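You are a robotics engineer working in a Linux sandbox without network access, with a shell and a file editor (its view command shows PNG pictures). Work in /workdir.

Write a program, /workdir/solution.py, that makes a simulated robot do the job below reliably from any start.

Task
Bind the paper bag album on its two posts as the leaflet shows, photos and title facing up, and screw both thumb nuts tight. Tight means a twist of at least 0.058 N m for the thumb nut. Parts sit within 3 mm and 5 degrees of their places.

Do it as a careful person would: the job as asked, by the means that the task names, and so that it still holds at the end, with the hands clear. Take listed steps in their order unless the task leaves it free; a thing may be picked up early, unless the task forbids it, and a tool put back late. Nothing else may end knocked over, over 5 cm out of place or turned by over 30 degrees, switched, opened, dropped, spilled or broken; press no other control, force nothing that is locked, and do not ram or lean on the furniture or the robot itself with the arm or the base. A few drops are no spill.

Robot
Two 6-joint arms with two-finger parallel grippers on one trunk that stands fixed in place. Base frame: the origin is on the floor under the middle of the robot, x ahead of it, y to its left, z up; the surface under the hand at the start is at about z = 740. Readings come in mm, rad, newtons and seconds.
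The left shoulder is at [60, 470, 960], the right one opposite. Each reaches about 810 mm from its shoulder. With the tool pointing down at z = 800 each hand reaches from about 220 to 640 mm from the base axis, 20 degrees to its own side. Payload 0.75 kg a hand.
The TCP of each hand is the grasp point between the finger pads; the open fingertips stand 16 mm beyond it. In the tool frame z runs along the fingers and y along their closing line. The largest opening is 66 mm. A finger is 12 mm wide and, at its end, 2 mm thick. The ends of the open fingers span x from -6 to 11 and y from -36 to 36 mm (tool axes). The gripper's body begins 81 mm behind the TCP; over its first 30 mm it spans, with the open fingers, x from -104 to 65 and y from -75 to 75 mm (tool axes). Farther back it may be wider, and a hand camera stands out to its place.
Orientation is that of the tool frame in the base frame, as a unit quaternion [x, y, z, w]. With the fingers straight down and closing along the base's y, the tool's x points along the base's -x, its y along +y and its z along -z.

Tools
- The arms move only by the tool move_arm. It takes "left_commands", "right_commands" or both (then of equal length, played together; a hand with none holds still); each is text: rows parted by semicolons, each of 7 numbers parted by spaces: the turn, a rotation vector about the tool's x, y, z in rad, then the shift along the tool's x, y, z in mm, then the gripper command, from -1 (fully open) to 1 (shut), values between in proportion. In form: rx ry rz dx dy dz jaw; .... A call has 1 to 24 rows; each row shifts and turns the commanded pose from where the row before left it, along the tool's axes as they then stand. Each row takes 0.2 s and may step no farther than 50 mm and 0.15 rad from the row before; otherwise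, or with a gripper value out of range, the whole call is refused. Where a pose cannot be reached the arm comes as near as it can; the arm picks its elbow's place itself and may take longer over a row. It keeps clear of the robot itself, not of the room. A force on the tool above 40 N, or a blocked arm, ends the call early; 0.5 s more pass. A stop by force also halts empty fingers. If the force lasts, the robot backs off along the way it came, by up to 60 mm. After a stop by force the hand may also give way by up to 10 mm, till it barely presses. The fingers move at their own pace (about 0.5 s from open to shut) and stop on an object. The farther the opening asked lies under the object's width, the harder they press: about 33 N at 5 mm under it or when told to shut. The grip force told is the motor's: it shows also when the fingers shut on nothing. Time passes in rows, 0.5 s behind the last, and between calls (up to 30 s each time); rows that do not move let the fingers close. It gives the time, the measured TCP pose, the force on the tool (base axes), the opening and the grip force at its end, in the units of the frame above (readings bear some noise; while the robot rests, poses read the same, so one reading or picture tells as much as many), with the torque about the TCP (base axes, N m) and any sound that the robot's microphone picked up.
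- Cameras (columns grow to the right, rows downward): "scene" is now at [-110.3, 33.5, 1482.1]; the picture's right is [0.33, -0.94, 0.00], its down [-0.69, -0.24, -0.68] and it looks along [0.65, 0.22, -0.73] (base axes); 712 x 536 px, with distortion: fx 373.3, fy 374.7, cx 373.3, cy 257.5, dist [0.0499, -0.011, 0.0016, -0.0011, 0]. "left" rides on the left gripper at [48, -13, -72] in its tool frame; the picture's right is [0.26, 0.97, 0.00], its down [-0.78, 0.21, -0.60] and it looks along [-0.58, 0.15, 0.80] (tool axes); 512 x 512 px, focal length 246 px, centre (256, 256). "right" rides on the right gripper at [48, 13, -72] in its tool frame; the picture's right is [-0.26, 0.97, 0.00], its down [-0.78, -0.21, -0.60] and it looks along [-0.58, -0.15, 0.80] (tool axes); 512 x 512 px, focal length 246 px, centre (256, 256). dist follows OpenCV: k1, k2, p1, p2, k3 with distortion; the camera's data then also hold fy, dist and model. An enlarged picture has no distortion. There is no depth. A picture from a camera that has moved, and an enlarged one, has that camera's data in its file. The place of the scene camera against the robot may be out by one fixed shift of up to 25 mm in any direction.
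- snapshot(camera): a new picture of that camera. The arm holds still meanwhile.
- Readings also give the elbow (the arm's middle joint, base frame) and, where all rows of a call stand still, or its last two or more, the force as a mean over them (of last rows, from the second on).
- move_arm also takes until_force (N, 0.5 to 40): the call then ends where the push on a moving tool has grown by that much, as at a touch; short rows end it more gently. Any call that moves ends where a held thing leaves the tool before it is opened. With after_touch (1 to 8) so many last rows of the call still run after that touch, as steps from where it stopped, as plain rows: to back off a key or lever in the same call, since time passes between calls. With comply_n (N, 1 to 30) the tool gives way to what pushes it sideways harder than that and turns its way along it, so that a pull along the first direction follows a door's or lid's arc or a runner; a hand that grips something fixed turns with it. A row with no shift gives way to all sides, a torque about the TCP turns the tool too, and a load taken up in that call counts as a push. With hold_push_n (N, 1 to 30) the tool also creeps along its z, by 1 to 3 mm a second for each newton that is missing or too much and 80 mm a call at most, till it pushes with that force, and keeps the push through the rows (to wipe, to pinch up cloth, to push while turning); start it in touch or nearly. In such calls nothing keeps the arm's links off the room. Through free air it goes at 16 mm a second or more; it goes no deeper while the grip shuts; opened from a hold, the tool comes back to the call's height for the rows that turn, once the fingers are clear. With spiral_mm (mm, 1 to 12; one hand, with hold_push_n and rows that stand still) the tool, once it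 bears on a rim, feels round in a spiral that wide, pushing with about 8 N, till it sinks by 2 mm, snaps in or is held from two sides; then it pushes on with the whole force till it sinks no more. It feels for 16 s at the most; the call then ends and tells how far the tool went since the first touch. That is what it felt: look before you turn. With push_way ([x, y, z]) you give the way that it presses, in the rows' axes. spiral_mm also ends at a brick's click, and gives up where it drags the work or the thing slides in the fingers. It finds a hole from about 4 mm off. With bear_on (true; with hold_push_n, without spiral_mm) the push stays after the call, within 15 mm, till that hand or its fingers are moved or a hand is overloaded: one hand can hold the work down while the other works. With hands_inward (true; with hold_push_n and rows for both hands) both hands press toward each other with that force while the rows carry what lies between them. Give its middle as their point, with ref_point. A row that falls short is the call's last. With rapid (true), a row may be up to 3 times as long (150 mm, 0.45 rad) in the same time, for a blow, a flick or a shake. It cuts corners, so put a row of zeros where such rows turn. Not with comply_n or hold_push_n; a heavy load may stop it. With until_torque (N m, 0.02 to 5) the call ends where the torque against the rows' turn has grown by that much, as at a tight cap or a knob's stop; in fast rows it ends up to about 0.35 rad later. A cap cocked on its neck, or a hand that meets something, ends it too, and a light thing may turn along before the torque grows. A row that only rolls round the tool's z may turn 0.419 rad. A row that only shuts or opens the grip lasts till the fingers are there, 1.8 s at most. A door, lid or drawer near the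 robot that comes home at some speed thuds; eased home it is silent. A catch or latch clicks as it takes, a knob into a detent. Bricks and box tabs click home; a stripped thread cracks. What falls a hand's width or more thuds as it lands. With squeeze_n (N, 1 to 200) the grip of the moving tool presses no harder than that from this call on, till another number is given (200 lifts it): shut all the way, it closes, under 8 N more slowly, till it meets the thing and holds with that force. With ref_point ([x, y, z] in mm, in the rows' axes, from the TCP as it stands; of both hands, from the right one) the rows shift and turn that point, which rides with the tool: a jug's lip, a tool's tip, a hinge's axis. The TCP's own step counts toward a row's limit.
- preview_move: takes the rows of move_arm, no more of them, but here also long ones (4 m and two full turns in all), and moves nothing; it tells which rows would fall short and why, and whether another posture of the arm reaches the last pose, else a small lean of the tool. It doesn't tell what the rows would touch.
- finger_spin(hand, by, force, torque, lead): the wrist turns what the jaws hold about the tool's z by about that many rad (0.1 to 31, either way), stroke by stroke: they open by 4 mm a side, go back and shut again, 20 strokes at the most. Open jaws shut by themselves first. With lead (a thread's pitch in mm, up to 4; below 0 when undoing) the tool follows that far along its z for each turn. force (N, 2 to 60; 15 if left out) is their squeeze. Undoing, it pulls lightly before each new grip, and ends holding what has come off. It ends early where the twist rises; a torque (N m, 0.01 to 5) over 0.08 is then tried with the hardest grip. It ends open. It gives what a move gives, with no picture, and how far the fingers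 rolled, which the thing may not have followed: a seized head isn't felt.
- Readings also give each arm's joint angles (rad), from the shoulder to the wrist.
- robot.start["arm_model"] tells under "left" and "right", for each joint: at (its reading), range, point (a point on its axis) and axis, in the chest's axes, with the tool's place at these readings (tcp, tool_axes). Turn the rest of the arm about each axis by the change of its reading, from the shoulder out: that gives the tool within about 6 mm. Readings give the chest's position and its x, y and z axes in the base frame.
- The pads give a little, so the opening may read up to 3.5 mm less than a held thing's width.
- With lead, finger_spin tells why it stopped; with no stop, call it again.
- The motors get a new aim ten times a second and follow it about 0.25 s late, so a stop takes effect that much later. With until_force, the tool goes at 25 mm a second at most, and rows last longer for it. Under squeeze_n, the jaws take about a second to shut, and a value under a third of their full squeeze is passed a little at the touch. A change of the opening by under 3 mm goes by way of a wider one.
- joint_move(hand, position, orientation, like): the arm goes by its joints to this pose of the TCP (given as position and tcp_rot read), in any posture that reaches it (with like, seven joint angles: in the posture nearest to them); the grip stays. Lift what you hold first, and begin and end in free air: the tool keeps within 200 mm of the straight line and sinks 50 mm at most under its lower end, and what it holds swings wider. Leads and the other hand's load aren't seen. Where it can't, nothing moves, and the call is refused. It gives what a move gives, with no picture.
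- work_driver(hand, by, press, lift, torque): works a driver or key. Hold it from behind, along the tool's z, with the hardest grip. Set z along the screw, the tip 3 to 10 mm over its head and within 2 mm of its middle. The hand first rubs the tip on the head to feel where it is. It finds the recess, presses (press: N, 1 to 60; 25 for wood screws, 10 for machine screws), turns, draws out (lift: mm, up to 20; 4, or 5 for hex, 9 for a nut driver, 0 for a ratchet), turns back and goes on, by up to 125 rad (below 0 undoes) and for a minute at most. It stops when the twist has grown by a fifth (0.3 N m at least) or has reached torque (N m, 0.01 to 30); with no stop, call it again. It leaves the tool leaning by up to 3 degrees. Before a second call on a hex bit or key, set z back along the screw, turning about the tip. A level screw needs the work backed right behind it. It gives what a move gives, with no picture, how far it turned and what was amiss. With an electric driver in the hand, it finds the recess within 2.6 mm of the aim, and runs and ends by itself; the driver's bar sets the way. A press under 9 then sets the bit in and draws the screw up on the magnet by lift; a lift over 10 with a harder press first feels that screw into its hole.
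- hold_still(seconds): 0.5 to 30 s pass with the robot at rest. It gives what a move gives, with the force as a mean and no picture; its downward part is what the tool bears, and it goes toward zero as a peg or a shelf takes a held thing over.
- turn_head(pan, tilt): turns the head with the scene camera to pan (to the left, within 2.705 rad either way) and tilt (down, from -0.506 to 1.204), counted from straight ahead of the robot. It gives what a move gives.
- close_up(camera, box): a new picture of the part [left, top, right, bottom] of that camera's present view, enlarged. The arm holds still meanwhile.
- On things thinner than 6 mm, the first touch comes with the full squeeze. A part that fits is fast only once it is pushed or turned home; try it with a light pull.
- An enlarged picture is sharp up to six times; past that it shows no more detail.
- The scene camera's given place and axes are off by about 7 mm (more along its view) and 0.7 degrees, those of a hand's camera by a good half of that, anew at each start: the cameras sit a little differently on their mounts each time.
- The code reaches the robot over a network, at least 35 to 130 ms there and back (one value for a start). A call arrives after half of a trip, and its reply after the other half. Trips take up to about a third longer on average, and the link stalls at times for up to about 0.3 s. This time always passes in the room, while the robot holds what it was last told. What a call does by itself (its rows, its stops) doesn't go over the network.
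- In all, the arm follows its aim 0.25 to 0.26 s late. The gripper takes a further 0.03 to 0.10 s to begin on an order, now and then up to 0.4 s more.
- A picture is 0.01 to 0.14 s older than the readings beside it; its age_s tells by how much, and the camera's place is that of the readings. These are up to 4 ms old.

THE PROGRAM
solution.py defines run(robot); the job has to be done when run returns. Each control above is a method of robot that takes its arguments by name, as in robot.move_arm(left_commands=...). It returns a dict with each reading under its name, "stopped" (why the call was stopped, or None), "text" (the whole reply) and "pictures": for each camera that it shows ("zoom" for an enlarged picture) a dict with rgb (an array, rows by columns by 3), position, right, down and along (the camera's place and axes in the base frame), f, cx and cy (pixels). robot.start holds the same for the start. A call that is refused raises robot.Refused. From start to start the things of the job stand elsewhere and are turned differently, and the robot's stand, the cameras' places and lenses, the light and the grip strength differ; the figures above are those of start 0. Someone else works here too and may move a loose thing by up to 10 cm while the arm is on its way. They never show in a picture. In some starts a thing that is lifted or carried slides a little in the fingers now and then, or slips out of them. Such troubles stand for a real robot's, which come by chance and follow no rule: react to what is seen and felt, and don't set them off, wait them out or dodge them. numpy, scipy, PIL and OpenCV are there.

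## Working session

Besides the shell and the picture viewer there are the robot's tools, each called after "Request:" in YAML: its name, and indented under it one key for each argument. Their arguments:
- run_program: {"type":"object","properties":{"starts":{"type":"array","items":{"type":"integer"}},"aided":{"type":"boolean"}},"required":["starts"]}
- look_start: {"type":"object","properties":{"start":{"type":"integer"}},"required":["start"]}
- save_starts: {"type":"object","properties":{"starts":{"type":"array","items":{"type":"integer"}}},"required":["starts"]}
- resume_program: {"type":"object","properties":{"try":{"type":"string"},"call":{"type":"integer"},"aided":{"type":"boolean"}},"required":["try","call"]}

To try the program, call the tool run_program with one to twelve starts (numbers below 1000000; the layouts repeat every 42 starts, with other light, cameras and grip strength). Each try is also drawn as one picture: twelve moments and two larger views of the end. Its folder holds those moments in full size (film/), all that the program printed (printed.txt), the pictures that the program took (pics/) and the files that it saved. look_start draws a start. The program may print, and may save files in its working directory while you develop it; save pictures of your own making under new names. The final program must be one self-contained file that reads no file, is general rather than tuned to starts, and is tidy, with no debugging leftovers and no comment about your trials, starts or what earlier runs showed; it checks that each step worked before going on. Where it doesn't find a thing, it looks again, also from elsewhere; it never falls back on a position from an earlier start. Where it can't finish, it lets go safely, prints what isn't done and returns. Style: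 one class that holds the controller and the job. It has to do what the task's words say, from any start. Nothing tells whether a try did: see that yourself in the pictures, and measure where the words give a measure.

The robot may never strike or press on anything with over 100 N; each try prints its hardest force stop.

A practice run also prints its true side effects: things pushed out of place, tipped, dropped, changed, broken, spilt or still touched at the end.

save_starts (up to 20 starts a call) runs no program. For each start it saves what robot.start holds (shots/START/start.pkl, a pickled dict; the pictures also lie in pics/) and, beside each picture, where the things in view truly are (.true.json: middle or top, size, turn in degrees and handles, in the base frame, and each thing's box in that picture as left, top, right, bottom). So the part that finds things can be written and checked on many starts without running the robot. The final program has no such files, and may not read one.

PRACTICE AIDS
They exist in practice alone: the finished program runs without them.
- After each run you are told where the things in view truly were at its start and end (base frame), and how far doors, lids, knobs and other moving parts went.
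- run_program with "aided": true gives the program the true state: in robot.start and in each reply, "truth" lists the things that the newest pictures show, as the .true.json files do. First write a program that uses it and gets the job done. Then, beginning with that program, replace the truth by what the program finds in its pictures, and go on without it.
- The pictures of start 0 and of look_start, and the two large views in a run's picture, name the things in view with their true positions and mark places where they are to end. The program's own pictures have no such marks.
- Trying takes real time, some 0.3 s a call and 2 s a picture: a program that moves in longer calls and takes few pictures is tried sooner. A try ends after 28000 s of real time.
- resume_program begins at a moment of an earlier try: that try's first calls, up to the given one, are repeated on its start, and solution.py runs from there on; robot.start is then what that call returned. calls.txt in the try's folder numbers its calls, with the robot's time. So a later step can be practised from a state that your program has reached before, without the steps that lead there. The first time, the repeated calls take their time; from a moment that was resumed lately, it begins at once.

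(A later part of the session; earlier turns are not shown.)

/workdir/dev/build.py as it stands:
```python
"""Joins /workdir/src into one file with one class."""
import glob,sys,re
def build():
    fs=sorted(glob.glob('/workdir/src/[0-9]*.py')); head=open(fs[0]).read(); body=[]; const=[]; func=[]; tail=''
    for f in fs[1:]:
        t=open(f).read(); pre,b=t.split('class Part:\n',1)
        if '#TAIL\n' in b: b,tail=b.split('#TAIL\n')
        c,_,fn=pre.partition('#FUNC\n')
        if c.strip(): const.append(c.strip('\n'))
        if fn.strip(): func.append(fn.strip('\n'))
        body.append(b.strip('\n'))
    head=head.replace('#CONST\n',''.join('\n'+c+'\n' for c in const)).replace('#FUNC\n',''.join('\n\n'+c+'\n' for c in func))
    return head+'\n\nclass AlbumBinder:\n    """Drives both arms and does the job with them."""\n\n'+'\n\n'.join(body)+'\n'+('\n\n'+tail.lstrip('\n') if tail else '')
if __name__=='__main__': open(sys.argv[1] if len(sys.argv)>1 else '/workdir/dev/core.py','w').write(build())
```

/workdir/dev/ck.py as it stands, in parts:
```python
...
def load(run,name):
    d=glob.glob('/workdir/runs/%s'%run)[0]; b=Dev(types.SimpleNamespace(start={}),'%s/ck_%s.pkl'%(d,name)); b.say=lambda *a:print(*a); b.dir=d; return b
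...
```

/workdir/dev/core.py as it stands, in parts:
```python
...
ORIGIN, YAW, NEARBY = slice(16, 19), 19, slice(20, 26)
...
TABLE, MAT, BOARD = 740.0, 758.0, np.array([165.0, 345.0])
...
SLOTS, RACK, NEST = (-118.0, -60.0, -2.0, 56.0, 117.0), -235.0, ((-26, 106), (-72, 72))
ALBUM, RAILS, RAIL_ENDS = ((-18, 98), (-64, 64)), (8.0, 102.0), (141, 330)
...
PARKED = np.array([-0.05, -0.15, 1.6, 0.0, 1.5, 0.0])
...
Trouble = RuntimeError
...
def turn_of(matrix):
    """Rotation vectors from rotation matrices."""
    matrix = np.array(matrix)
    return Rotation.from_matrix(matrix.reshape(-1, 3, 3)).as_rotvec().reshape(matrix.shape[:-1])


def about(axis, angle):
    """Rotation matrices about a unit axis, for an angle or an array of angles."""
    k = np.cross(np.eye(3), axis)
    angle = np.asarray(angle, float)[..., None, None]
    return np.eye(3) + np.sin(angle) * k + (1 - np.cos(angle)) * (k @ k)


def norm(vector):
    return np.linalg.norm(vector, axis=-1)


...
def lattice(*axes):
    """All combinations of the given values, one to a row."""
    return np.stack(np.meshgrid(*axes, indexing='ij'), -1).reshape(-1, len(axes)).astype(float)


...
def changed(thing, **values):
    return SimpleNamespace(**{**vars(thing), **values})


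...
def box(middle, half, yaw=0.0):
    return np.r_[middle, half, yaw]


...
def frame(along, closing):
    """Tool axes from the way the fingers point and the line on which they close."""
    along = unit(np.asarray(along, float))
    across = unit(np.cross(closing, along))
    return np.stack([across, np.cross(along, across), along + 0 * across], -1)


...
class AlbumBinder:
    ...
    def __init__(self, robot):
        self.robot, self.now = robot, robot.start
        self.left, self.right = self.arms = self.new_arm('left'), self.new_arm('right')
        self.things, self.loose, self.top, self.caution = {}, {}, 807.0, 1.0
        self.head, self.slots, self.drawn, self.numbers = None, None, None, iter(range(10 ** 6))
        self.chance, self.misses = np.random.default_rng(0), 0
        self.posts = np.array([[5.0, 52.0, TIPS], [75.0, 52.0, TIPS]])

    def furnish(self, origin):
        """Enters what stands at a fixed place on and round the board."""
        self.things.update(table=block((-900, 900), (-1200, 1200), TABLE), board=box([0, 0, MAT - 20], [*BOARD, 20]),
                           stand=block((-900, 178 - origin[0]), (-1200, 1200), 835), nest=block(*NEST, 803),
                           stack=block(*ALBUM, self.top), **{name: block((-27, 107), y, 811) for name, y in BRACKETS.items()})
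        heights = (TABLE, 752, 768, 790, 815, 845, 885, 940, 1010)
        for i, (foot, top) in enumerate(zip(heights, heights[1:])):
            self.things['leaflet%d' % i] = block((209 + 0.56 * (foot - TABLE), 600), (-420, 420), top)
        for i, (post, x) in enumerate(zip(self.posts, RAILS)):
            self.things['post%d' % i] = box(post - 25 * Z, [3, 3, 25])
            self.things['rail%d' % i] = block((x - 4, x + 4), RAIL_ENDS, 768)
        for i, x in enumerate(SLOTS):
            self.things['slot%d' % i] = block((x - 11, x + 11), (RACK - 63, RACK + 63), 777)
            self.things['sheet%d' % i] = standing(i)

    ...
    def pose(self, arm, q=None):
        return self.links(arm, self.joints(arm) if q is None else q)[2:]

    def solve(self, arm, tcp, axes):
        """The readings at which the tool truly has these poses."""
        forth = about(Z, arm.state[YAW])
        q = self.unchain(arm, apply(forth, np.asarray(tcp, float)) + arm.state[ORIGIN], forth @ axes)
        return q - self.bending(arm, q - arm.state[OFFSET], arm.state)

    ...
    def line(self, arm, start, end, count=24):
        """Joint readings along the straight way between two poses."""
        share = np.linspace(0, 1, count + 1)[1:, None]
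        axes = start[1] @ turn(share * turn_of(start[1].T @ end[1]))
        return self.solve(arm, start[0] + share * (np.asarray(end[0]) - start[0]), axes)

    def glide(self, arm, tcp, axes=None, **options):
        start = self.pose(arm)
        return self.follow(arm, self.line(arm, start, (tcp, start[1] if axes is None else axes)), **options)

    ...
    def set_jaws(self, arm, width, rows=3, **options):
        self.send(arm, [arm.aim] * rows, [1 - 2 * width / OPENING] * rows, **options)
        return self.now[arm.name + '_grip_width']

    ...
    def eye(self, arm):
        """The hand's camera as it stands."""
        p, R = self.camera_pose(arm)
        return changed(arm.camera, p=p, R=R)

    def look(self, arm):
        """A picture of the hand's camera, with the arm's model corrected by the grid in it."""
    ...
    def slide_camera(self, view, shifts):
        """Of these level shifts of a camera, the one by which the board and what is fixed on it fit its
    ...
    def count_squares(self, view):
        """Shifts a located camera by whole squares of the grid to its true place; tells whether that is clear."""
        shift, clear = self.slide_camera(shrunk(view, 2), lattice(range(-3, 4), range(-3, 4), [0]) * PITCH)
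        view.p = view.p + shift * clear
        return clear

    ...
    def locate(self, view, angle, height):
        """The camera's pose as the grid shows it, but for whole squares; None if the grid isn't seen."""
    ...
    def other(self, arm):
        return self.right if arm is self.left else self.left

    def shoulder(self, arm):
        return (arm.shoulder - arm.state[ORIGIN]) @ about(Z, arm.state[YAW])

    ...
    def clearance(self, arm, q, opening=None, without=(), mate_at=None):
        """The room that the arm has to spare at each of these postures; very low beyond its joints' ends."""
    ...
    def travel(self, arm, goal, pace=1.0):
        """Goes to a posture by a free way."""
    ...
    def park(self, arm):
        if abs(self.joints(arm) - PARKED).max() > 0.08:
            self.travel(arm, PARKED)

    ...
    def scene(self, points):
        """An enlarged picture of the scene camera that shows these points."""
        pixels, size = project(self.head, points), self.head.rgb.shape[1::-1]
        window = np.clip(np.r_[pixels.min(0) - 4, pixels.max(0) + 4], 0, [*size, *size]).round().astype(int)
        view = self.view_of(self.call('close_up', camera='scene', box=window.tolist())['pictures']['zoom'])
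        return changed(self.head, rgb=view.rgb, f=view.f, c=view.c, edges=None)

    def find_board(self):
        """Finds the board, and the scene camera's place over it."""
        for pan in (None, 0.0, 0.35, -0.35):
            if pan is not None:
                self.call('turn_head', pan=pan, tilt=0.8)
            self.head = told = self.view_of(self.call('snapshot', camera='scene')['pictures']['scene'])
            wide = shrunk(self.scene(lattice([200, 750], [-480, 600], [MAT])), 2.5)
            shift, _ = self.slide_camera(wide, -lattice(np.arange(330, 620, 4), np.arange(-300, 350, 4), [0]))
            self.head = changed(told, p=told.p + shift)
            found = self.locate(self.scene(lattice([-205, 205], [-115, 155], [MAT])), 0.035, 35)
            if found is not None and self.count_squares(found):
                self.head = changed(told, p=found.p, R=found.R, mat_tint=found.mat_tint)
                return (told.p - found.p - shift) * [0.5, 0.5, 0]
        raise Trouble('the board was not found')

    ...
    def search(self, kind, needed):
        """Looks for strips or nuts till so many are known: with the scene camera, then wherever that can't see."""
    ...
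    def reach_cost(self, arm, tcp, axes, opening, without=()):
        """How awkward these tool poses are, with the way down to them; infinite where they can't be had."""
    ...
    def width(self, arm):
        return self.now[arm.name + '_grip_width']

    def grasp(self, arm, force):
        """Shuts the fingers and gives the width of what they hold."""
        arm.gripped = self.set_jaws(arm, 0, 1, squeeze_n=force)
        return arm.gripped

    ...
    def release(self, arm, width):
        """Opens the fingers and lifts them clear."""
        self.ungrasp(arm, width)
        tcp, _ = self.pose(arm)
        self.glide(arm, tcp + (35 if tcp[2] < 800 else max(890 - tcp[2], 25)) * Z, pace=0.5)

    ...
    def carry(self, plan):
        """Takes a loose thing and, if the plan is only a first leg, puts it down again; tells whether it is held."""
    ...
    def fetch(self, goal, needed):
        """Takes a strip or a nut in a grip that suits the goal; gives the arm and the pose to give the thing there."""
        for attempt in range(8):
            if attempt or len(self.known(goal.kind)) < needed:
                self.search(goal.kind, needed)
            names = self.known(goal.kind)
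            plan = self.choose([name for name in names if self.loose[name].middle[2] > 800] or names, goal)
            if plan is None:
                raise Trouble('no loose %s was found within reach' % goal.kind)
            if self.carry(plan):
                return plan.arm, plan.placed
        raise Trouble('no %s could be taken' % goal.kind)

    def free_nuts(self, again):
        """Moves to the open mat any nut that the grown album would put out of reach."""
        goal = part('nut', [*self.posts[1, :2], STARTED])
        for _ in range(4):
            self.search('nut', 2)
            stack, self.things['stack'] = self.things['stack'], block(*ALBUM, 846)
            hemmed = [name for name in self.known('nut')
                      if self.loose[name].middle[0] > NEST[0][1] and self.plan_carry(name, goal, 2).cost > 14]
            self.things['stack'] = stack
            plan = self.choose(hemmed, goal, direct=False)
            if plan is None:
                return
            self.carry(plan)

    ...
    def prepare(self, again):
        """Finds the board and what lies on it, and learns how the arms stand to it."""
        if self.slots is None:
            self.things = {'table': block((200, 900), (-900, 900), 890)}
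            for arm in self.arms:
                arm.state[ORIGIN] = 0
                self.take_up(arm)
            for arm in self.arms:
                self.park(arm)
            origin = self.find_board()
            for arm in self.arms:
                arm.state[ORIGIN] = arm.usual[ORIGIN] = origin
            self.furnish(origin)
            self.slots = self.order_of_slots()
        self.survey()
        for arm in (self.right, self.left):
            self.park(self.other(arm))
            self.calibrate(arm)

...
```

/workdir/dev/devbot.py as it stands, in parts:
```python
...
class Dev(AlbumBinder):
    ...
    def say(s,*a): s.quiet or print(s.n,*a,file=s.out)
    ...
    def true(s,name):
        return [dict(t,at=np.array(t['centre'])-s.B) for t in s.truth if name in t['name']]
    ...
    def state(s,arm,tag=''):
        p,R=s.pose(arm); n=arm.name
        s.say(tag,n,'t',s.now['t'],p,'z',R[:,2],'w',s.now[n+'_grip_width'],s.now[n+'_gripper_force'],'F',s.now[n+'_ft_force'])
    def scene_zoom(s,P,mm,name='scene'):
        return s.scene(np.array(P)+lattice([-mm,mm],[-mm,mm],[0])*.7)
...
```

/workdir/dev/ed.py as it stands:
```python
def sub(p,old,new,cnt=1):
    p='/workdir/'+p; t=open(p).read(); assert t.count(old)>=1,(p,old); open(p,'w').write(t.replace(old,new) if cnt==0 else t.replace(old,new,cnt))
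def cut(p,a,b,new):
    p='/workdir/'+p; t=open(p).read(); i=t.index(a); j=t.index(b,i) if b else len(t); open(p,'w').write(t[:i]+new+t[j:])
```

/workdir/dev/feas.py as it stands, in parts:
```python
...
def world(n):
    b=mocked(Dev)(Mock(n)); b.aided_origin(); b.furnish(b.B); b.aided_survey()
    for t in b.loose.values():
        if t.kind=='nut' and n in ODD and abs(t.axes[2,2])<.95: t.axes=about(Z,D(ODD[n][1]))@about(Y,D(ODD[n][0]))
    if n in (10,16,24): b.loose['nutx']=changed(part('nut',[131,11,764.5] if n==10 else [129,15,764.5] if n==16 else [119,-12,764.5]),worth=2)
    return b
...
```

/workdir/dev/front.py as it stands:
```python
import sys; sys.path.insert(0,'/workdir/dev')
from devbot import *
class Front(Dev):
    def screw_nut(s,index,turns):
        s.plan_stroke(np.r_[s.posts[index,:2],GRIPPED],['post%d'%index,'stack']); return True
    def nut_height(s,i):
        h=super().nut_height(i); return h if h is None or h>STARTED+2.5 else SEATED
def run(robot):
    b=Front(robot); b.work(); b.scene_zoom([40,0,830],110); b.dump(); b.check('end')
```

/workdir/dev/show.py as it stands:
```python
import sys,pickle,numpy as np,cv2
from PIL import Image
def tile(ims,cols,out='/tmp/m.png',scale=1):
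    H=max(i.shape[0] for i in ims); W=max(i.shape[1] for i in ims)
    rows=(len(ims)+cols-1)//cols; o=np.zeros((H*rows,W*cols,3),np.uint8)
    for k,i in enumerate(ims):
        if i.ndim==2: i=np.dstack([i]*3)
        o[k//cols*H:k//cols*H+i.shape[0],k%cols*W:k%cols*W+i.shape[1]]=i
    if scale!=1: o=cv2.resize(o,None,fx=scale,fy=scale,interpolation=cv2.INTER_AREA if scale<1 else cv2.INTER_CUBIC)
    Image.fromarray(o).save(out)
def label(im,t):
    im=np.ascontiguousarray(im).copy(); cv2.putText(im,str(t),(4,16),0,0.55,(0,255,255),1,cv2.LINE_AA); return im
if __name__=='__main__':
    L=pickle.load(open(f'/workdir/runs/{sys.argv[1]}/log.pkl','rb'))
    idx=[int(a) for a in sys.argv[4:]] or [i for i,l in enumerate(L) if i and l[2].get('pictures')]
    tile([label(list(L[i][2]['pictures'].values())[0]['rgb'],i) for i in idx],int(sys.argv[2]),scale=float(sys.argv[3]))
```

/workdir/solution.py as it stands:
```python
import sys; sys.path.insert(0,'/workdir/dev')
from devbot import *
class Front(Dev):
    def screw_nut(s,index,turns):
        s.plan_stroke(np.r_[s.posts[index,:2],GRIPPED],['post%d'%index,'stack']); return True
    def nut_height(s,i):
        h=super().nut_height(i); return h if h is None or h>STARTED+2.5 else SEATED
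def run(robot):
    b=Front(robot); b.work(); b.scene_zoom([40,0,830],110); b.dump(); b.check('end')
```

```bash
cd /workdir
python3 - <<'E'
import pickle,sys
sys.path.insert(0,'dev')
import devbot
for s,a,b in ((53,145,152),(61,147,156)):
    L=pickle.load(open('runs/034_start%d/log.pkl'%s,'rb'))
    for n,c,k,r,_ in L[a-1:b]:
        t=r.get('truth') or []
        print(s,n,c,len(k.get('right_commands','').split(';')),r.get('t'),r.get('right_position'),r.get('right_grip_width'),r.get('right_gripper_force'),[(x['centre'],x['size'],x['yaw'],x['tilt'],x['foot_top_z']) for x in t if 'page' in x['name'] and abs(x['yaw']+180)>3 and x['tilt']>5 or 'page' in x['name'] and x['centre'][2]<800])
E
grep -h "TRUTH" runs/034_start61/out.txt | tail -1 | tr ';' '\n' | grep page; ls runs/034_start53/v01[45]* runs/034_start61/v01[456]* | xargs -n1 basename | tr '\n' ' '; cat dev/sv.py
```

```text
53 145 move_arm 1 221.9 [463.3, -97.8, 866.5] 6.8 22.7 [([463.0, -55.0, 819.0], [122.0, 110.0, 8.0], -172.0, 91, [758.0, 880.0])]
53 146 move_arm 4 223.4 [463.5, -95.9, 898.6] 6.8 23.1 [([463.0, -53.0, 851.0], [122.0, 110.0, 8.0], 173.0, 90, [790.0, 912.0])]
53 147 move_arm 6 225.5 [465.1, -97.8, 1010.2] 0.0 17.5 [([461.0, -98.0, 838.0], [122.0, 110.0, 8.0], 94.0, 92, [758.0, 918.0])]
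53 148 joint_move 1 226.4 [465.1, -97.7, 1010.2] 0.0 18.1 [([461.0, -98.0, 838.0], [122.0, 110.0, 8.0], 94.0, 92, [758.0, 918.0])]
53 149 close_up 1 None None None None [([461.0, -98.0, 838.0], [122.0, 110.0, 8.0], 94.0, 92, [758.0, 918.0])]
53 150 move_arm 1 227.6 [464.7, -97.7, 1010.5] 27.0 0.1 [([461.0, -98.0, 838.0], [122.0, 110.0, 8.0], 94.0, 92, [758.0, 918.0])]
53 151 move_arm 1 232.7 [465.1, -97.9, 1011.4] 27.0 0.1 [([461.0, -98.0, 838.0], [122.0, 110.0, 8.0], 94.0, 92, [758.0, 918.0])]
53 152 move_arm 20 237.5 [407.5, -488.2, 1106.6] 27.0 0.0 [([461.0, -98.0, 838.0], [122.0, 110.0, 8.0], 94.0, 92, [758.0, 918.0])]
61 147 move_arm 1 209.9 [458.4, -296.9, 863.1] 6.8 26.5 [([464.0, -255.0, 819.0], [122.0, 110.0, 8.0], 180.0, 91, [758.0, 880.0])]
61 148 move_arm 4 211.2 [458.1, -297.0, 893.0] 6.8 25.9 [([463.0, -255.0, 849.0], [122.0, 110.0, 8.0], 162.0, 90, [788.0, 910.0])]
61 149 move_arm 6 213.0 [459.5, -296.9, 1002.6] 0.6 26.3 [([466.0, -312.0, 920.0], [122.0, 110.0, 8.0], 95.0, 94, [839.0, 1001.0])]
61 150 close_up 1 None None None None [([466.0, -312.0, 920.0], [122.0, 110.0, 8.0], 95.0, 94, [839.0, 1001.0])]
61 151 move_arm 1 214.5 [459.6, -296.9, 1002.7] 26.6 0.0 [([461.0, -292.0, 785.0], [122.0, 110.0, 8.0], 90.0, 162, [764.0, 806.0]), ([404.0, -255.0, 819.0], [122.0, 110.0, 8.0], 180.0, 92, [758.0, 880.0])]
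61 152 move_arm 1 218.9 [459.7, -296.8, 1002.8] 26.6 0.0 [([461.0, -292.0, 785.0], [122.0, 110.0, 8.0], 90.0, 162, [764.0, 806.0]), ([404.0, -255.0, 819.0], [122.0, 110.0, 8.0], 180.0, 92, [758.0, 880.0])]
61 153 move_arm 19 223.3 [408.9, -487.8, 1106.7] 26.6 0.0 [([461.0, -292.0, 785.0], [122.0, 110.0, 8.0], 90.0, 162, [764.0, 806.0]), ([404.0, -255.0, 819.0], [122.0, 110.0, 8.0], 180.0, 92, [758.0, 880.0])]
61 154 move_arm 1 226.9 [409.2, -488.3, 1108.5] 26.6 0.0 [([461.0, -292.0, 785.0], [122.0, 110.0, 8.0], 90.0, 162, [764.0, 806.0]), ([404.0, -255.0, 819.0], [122.0, 110.0, 8.0], 180.0, 92, [758.0, 880.0])]
61 155 snapshot 1 None None None None [([461.0, -292.0, 785.0], [122.0, 110.0, 8.0], 90.0, 162, [764.0, 806.0]), ([404.0, -255.0, 819.0], [122.0, 110.0, 8.0], 180.0, 92, [758.0, 880.0])]
61 156 close_up 1 None None None None [([461.0, -292.0, 785.0], [122.0, 110.0, 8.0], 90.0, 162, [764.0, 806.0]), ([404.0, -255.0, 819.0], [122.0, 110.0, 8.0], 180.0, 92, [758.0, 880.0])]
174   TRUTH page[40, -1, 810] y-90 t0
 page[40, 0, 818] y-90 t0
 page[-4, -272, 785] y90 t162
 page[-61, -235, 819] y180 t92
v0142_right.pkl v0149_scene.pkl v0154_left.pkl v0155_leftz.pkl v0156_scene.pkl v0159_left.pkl v0140_left.pkl v0141_leftz.pkl v0144_right.pkl v0150_scene.pkl v0155_left.pkl v0156_leftz.pkl v0157_scene.pkl v0160_left.pkl v0161_leftz.pkl v0162_scene.pkl v0165_left.pkl v0166_leftz.pkl v0167_scene.pkl import sys,glob,pickle
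sys.path.insert(0,'/workdir/dev')
from show import *
run=glob.glob('/workdir/runs/%s*'%sys.argv[1])[0]
fs=[f for a in sys.argv[4:] for f in sorted(glob.glob(run+'/v%s*.pkl'%(a.zfill(4) if a.isdigit() else a)))]
tile([label(pickle.load(open(f,'rb')).rgb,f.split('/')[-1][1:-4]) for f in fs],int(sys.argv[2]),scale=float(sys.argv[3]))
```

```bash
cd /workdir; for d in runs/03[3457]_*; do s=${d##*start}; echo "$((s%42)) $s $(grep -c 'NOT THERE' $d/out.txt) slip$(grep -c 'slipped' $d/out.txt) $(grep 'holes fit' $d/out.txt | awk '$4>0.33' | sed 's/[][]/ /g' | awk '{m=0; for(i=6;i<=11;i++){a=$i<0?-$i:$i; if(a>m)m=a}; if(m>9) printf "%d@%d ",m,$1}')"; done | sort -n | awk '{printf "%s | ", $0} END{print ""}'
```

```text
0 42 0 slip0  | 0 84 0 slip0  | 1 127 1 slip0  | 2 128 1 slip0 10@121  | 3 45 0 slip0 35@63  | 3 87 0 slip0  | 4 130 0 slip0  | 5 47 1 slip0 13@183  | 5 89 0 slip0 11@102 9@105 27@130  | 6 48 0 slip0  | 7 133 0 slip0  | 8 134 0 slip0  | 9 51 0 slip0  | 10 178 0 slip0  | 10 52 2 slip0  | 11 53 0 slip1  | 12 138 0 slip0 10@277  | 13 139 0 slip0 44@271 44@280  | 14 56 0 slip0  | 15 141 0 slip0 33@250  | 16 58 0 slip3  | 17 59 0 slip0  | 18 144 0 slip0 12@165  | 19 61 0 slip1  | 20 104 0 slip0  | 20 146 0 slip0  | 20 62 0 slip0 26@207 15@235 27@245 29@251 20@261 16@267  | 22 106 0 slip6  | 22 64 0 slip3 21@55 10@107  | 24 66 0 slip0  | 25 67 0 slip0  | 26 194 0 slip0  | 27 69 0 slip1  | 28 196 0 slip0  | 29 197 0 slip0  | 30 198 0 slip0  | 31 199 0 slip0 22@118 45@284  | 32 158 1 slip0 43@292 38@293  | 33 75 0 slip0  | 34 160 0 slip0  | 35 203 0 slip0  | 36 204 0 slip0  | 37 205 0 slip0  | 38 206 0 slip0 11@166  | 39 207 0 slip0  | 40 124 0 slip0 12@107  | 40 82 0 slip0  | 41 209 0 slip0 22@162  | 
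```

```bash
cd /workdir; grep -H "slipped" runs/033_start69/out.txt runs/033_start58/out.txt runs/033_start64/out.txt runs/034_start106/out.txt | cut -c6-190; grep -A1 "slipped" runs/033_start69/out.txt | tail -1 | cut -c1-500;  grep -B8 "slipped" runs/033_start69/out.txt | cut -c1-200
```

```text
033_start69/out.txt:591 TROUBLE RuntimeError('a part slipped out of the right hand') send:399 < follow:420 < glide:435 < take:1559 < carry:1592 < fetch:1608 < bind_strip:1629
033_start58/out.txt:80 TROUBLE RuntimeError('a part slipped out of the left hand') send:399 < follow:420 < glide:435 < take:1559 < carry:1592 < free_nuts:1624
033_start58/out.txt:104 TROUBLE RuntimeError('a part slipped out of the left hand') send:399 < follow:420 < glide:435 < take:1559 < carry:1592 < free_nuts:1624
033_start58/out.txt:126 TROUBLE RuntimeError('a part slipped out of the left hand') send:399 < follow:420 < glide:435 < take:1559 < carry:1592 < free_nuts:1624
033_start64/out.txt:132 TROUBLE RuntimeError('a part slipped out of the left hand') send:399 < follow:420 < glide:435 < take:1559 < carry:1592 < fetch:1608 < bind_strip:1629
033_start64/out.txt:211 TROUBLE RuntimeError('a part slipped out of the left hand') send:399 < follow:420 < glide:435 < take:1559 < carry:1592 < fetch:1608 < bind_strip:1629
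033_start64/out.txt:356 TROUBLE RuntimeError('a part slipped out of the left hand') send:399 < follow:420 < travel:813 < set_nut:1672 < fasten:1765
034_start106/out.txt:125 TROUBLE RuntimeError('a part slipped out of the left hand') send:417 < follow:438 < glide:453 < take:1632 < carry:1665 < fetch:1682 < bind_strip:1703
034_start106/out.txt:148 TROUBLE RuntimeError('a part slipped out of the left hand') send:417 < follow:438 < glide:453 < take:1632 < carry:1665 < fetch:1682 < bind_strip:1703
034_start106/out.txt:229 TROUBLE RuntimeError('a part slipped out of the left hand') send:417 < follow:438 < glide:453 < take:1632 < carry:1665 < fetch:1682 < bind_strip:1703
034_start106/out.txt:252 TROUBLE RuntimeError('a part slipped out of the left hand') send:417 < follow:438 < glide:453 < take:1632 < carry:1665 < fetch:1682 < bind_strip:1703
034_start106/out.txt:273 TROUBLE RuntimeError('a part slipped out of the left hand') send:417 < follow:438 < glide:453 < take:1632 < carry:1665 < fetch:1682 < bind_strip:1703
034_start106/out.txt:294 TROUBLE RuntimeError('a part slipped out of the left hand') send:417 < follow:438 < glide:453 < take:1632 < carry:1665 < fetch:1682 < bind_strip:1703
592   TRUTH page[34, -4, 810] y-91 t0; strip[35, 47, 820] y89 t0; page[35, -4, 818] y-91 t0; strip[135, -104, 760] y-14 t0; page[33, -4, 826] y-92 t0; strip[35, 48, 812] y89 t0; page[33, -4, 834] y-92 t0; strip[35, 48, 828] y89 t0; cover[105, -243, 823] y-161 t93; nut[-126, -10, 765] y110 t0; nut[-23, 84, 765] y66 t0; cover[34, -4, 826] y-91 t0; leaflet[338, -86, 873] y-101 t0;
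575   plan strip48 right 30.6 [-110.  -90.  760.] [ 140.35 -103.25  760.  ] tool [ 0.45  0.46 -0.77] skew 0.60
577   jaws 34.28 -> 34.0 0.1 dt 0.8
580 look right False 278.7 [-0.  0.  0.]
581   loose fit 0.74 share 0.88 [ 140.23 -103.72  760.  ] moved [-0.12 -0.47  0.  ] 0.0
584   settle 2.07 in 2
587   settle 2.67 in 2
589   jaws 0 -> 21.1 13.0 dt 1.6
590 STOP stopped in row 5 (right hand): the held thing left the tool; the commanded pose is now the measured one t: 1029.1 | left_position: [408.7, 488.6, 1100.7] | left_tcp_rot: [-0.024, 0.996, 0.003
591 TROUBLE RuntimeError('a part slipped out of the right hand') send:399 < follow:420 < glide:435 < take:1559 < carry:1592 < fetch:1608 < bind_strip:1629
```

```bash
cd /workdir; cp -r src /tmp/src_037; cat > src/78_board.py <<'E'
# How far an end of the board is drawn toward the robot; its middle then moves about half as far.
DRAW = 70.0
#FUNC
class Part:
    # --------------------------------------------------------------- the board

    def take_bearings(self, yaws):
        """Finds the board, which is turned by about one of these angles, and has the arms start afresh from it."""
        self.origin, yaw = self.find_board(yaws)
        for arm in self.arms:
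            arm.usual[ORIGIN], arm.usual[YAW] = self.origin, yaw
            arm.state, arm.doubt, arm.misfit, arm.looks, arm.tips = arm.usual.copy(), np.eye(26), 0.0, [], None
        return yaw

    def plan_draw(self, arm):
        """The tool's pose on the rail or the empty holder by which an arm can draw its end of the board."""
        handles = ({'rail%d' % i: [x, np.mean(RAIL_ENDS), MAT + 3] for i, x in enumerate(RAILS)} if arm is self.left
                   else {'slot%d' % i: [x, RACK, MAT + 6] for i, x in enumerate(SLOTS)})
        along, tilt, side = lattice([-45, -20, 0, 20, 45], np.radians([-30, -15, 0, 15, 30]), [1, -1]).T
        axes, found = frame(np.outer(np.sin(tilt), Y) - np.outer(np.cos(tilt), Z), np.outer(side, X)), []
        for name, spot in handles.items():
            tcp = spot + np.outer(along, Y) - axes @ [3.5, 0, 16]
            found += zip(self.reach_cost(arm, tcp, axes, 40, [name]) + 2 * abs(tilt) + abs(along) / 20, tcp, axes)
        cost, tcp, axes = min(found, key=lambda each: each[0])
        if not np.isfinite(cost):
            raise Trouble('the board cannot be gripped')
        return tcp, axes

    def draw_board(self, names):
        """Draws that end of the board a little nearer at which one of these things lies out of reach; only once."""
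        if self.board_drawn or not names:
            return False
        arm = min(self.arms, key=lambda arm: norm(self.loose[names[0]].middle - self.shoulder(arm)))
        tcp, axes = self.plan_draw(arm)
        self.park(self.other(arm))
        self.set_jaws(arm, 40, 1)
        self.travel(arm, self.solve(arm, tcp + 35 * Z, axes))
        self.look(arm)
        self.glide(arm, tcp, axes, pace=0.3)
        if not 4 < self.grasp(arm, 200) < 26:
            raise Trouble('the board was not gripped')
        self.board_drawn, before = True, self.origin
        self.pull(arm, tcp, axes)
        self.glide(arm, *self.pose(arm), learn=False)
        self.release(arm, 40)
        self.park(arm)
        yaw = self.take_bearings(-arm.side * np.array([0.15, 0.1, 0.2, 0.05, 0.25, 0.0]))
        for name, thing in self.things.items():
            if name.startswith(('stand', 'leaflet')):
                self.things[name] = box((thing[:3] + before - self.origin) @ about(Z, yaw), thing[3:6], -yaw)
        self.prepare(False)
        return True

    def pull(self, arm, tcp, axes):
        self.glide(arm, tcp - DRAW * X, axes, pace=0.12, learn=False)
E
python3 - <<'E'
import sys; sys.path.insert(0,'dev')
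from ed import *
sub('src/45_survey.py','''    def find_board(self):
        """Finds the board, and the scene camera's place over it."""''','''    def find_board(self, yaws):
        """Sets the scene camera's place over the board; gives the board's place and turn in the base frame."""''')
sub('src/45_survey.py','''            shift, _ = self.slide_camera(wide, -lattice(np.arange(330, 620, 4), np.arange(-300, 350, 4), [0]))
            self.head = changed(told, p=told.p + shift)
            found = self.locate(self.scene(lattice([-205, 205], [-115, 155], [MAT])), 0.035, 35)
            if found is not None and self.count_squares(found):
                self.head = changed(told, p=found.p, R=found.R, mat_tint=found.mat_tint)
                return (told.p - found.p - shift) * [0.5, 0.5, 0]
''','''            for yaw in yaws:
                back = about(Z, -yaw)
                shift, _ = self.slide_camera(changed(wide, p=back @ told.p, R=back @ told.R),
                                             -lattice(np.arange(330, 620, 4), np.arange(-300, 350, 4), [0]) @ back.T)
                self.head = changed(told, p=back @ told.p + shift, R=back @ told.R)
                found = self.locate(self.scene(lattice([-205, 205], [-115, 155], [MAT])), 0.035, 35)
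                if found is not None and self.count_squares(found):
                    self.head = changed(told, p=found.p, R=found.R, mat_tint=found.mat_tint)
                    if self.board_drawn:
                        yaw = turn_of(told.R @ found.R.T)[2]
                    return (told.p - about(Z, yaw) @ found.p - shift @ back) * [0.5, 0.5, 0], yaw
''')
sub('src/90_job.py','''            origin = self.find_board()
            for arm in self.arms:
                arm.state[ORIGIN] = arm.usual[ORIGIN] = origin
            self.furnish(origin)
''','''            self.take_bearings([0.0])
            self.furnish()
''')
sub('src/05_init.py','def furnish(self, origin):','def furnish(self):')
sub('src/05_init.py','178 - origin[0]','178 - self.origin[0]')
sub('src/05_init.py','''        self.chance, self.misses = np.random.default_rng(0), 0
''','''        self.chance, self.misses, self.origin, self.board_drawn = np.random.default_rng(0), 0, None, False
''')
sub('src/75_loose.py','''            if plan is None:
                raise Trouble('no loose %s was found within reach' % goal.kind)
            if self.carry(plan):''','''            if (plan is None or self.misses > 3) and self.draw_board(names if plan is None else [plan.name]):
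                continue
            if plan is None:
                raise Trouble('no loose %s was found within reach' % goal.kind)
            if self.carry(plan):''')
sub('src/75_loose.py','''            if plan is None:
                return
            self.carry(plan)''','''            if (plan is None or self.misses > 3) and self.draw_board(hemmed):
                continue
            if plan is None:
                return
            self.carry(plan)''')
sub('src/75_loose.py','''        for _ in range(4):
            self.search('nut', 2)''','''        for _ in range(9):
            self.search('nut', 2)''')
sub('dev/feas.py','b.furnish(b.B)','b.origin=b.B; b.furnish()')
open('dev/devbot.py','a').write('''    def pull(s,arm,tcp,axes):
        s.say('  PULL',arm.name,tcp,axes[:,2])
        for d in (25,50,DRAW):
            s.glide(arm,tcp-d*X,axes,pace=.12,learn=False); F=s.now[arm.name+'_ft_force']; w=s.width(arm); p=s.pose(arm)[0]-tcp
            s.scene_zoom([0,0,790],330); s.say('  PULLED',d,p,F,w,[(t['at'],t['yaw']+90) for t in s.true('board')+s.true('back cover')])
    def take_bearings(s,yaws):
        y=super().take_bearings(yaws); s.say('  BEARINGS',s.origin,np.degrees(y),s.truth and [(t['centre'],t['yaw']+90) for t in s.true('board')]); return y
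''')
E
grep -n "furnish\|find_board" dev/*.py | grep -v core.py | cut -c1-160; sed -n 1,60p dev/dry2.py
```

```text
dev/d24.py:10:    b=mocked(Dev)(Mock(n)); b.aided_origin(); b.furnish(b.B); b.say=lambda *a:None; b.see_loose=lambda *a,b=b,**k:AlbumBinder.see_loose(b,*a,**k)
dev/exp_stack.py:4:    b=Dev(robot); b.aided_origin(); b.furnish(b.B); L,R=b.arms
dev/feas.py:6:    b=mocked(Dev)(Mock(n)); b.aided_origin(); b.origin=b.B; b.furnish(); b.aided_survey()
import sys; sys.path.insert(0,'/workdir/dev')
from feas import *
n=int(sys.argv[1]); b=world(n); b.slots=[3,0,2,1,4]; M=type(b)
M.survey=lambda s:None; M.search=lambda s,*a:None; M.calibrate=lambda s,a:[s.park(x) for x in s.arms]
M.approach=lambda s,p:(s.park(s.other(p.arm)),s.set_jaws(p.arm,p.opening),s.travel(p.arm,s.solve(p.arm,tool_for(p.taken,p.wide)[0]+35*Z,tool_for(p.taken,p.wide)[1])),True)[-1]
M.fix_posts=lambda s,a:'cover' if s.top==807 and s.drawn is None or s.drawn==4 else 'page' if (s.top-807)%8==0 else 'strip'
M.fix_post=M.fix_nut=lambda *a:None; M.bore=lambda *a:0; M.turn_nut=lambda *a:1; M.dump=M.save=lambda s:0
M.nut_height=lambda s,i:(s.look_at([[*s.posts[i,:2],857]],150,['post0','post1'],unit(Z+.9*Y))[0].name,848)[1]
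pd=M.put_down
def put(s,a,p): pd(s,a,p); s.loose[p.kind+'%d'%(next(s.numbers)+50)]=changed(p,worth=2)
M.put_down=put
M.say=lambda s,*a:print(s.n,*a) if a[0][:4] in('TROU','  pl','  st') else 0
b.work(); print('calls',b.n)
```

```bash
cd /workdir; python3 - <<'E'
import sys; sys.path.insert(0,'dev')
from ed import *
sub('src/78_board.py',"self.board_drawn, before = True, self.origin","self.board_drawn, self.misses, before = True, 0, self.origin")
E
python3 dev/build.py; cat > /tmp/t24.py <<'E'
import sys; sys.path.insert(0,'/workdir/dev')
from feas import *
for n in (24,27,3,20,16,22,0,5):
    b=world(n)
    for i in range(4): del b.things['sheet%d'%i]
    for arm in b.arms:
        try: tcp,axes=b.plan_draw(arm); print(n,b.B,arm.name,tcp,axes[:,2],b.clearance(arm,b.line(arm,(tcp,axes),(tcp-DRAW*X,axes)),20,[k for k in b.things if k not in('stand',)]+list(b.loose),PARKED).min())
        except Trouble as e: print(n,arm.name,e)
E
python3 /tmp/t24.py; cp dev/front.py solution.py
```

```text
24 [465.  80.   0.] left [  8. 232. 777.] [ 0.  0. -1.] 147.4260040283203
24 [465.  80.   0.] right [-118.  -238.5  780. ] [ 0.  0. -1.] 29.340501403808595
27 [465.  80.   0.] left [  8. 232. 777.] [ 0.  0. -1.] 147.4260040283203
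27 [465.  80.   0.] right [-118.  -238.5  780. ] [ 0.  0. -1.] 29.340501403808595
3 [465. 180.   0.] left [  8. 232. 777.] [ 0.  0. -1.] 147.42597351074218
3 [465. 180.   0.] right [-118.  -238.5  780. ] [ 0.  0. -1.] 29.340398406982423
20 [465. -20.   0.] left [  8. 232. 777.] [ 0.  0. -1.] 147.42615661621093
20 [465. -20.   0.] right [-118.  -238.5  780. ] [ 0.  0. -1.] 29.34055862426758
16 [465.  80.   0.] left [  8. 232. 777.] [ 0.  0. -1.] 147.4260040283203
16 [465.  80.   0.] right [-118.  -238.5  780. ] [ 0.  0. -1.] 29.340501403808595
22 [515.  30.   0.] left [  8. 232. 777.] [ 0.  0. -1.] 158.300537109375
22 [515.  30.   0.] right [-118.  -238.5  780. ] [ 0.  0. -1.] 73.59075317382812
0 [465. 180.   0.] left [  8. 232. 777.] [ 0.  0. -1.] 147.42597351074218
0 [465. 180.   0.] right [-118.  -238.5  780. ] [ 0.  0. -1.] 29.340398406982423
5 [515. -20.   0.] left [  8. 232. 777.] [ 0.  0. -1.] 149.1512451171875
5 [515. -20.   0.] right [-118.  -238.5  780. ] [ 0.  0. -1.] 73.5906997680664
```

```bash
cd /workdir; python3 - <<'E'
import sys; sys.path.insert(0,'dev')
from ed import *
sub('src/78_board.py',"""            found += zip(self.reach_cost(arm, tcp, axes, 40, [name]) + 2 * abs(tilt) + abs(along) / 20, tcp, axes)""",
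"""            awkward = 2 * abs(tilt) + abs(along) / 20 + abs(spot[0]) / 200
            found += zip(self.reach_cost(arm, tcp, axes, 40, [name]) + awkward, tcp, axes)""")
E
python3 dev/build.py; python3 /tmp/t24.py | head -4
```

```text
24 [465.  80.   0.] left [  8. 232. 777.] [ 0.  0. -1.] 147.4260040283203
24 [465.  80.   0.] right [  -2.  -238.5  780. ] [ 0.  0. -1.] 137.97550354003906
27 [465.  80.   0.] left [  8. 232. 777.] [ 0.  0. -1.] 147.4260040283203
27 [465.  80.   0.] right [  -2.  -238.5  780. ] [ 0.  0. -1.] 137.97550354003906
```

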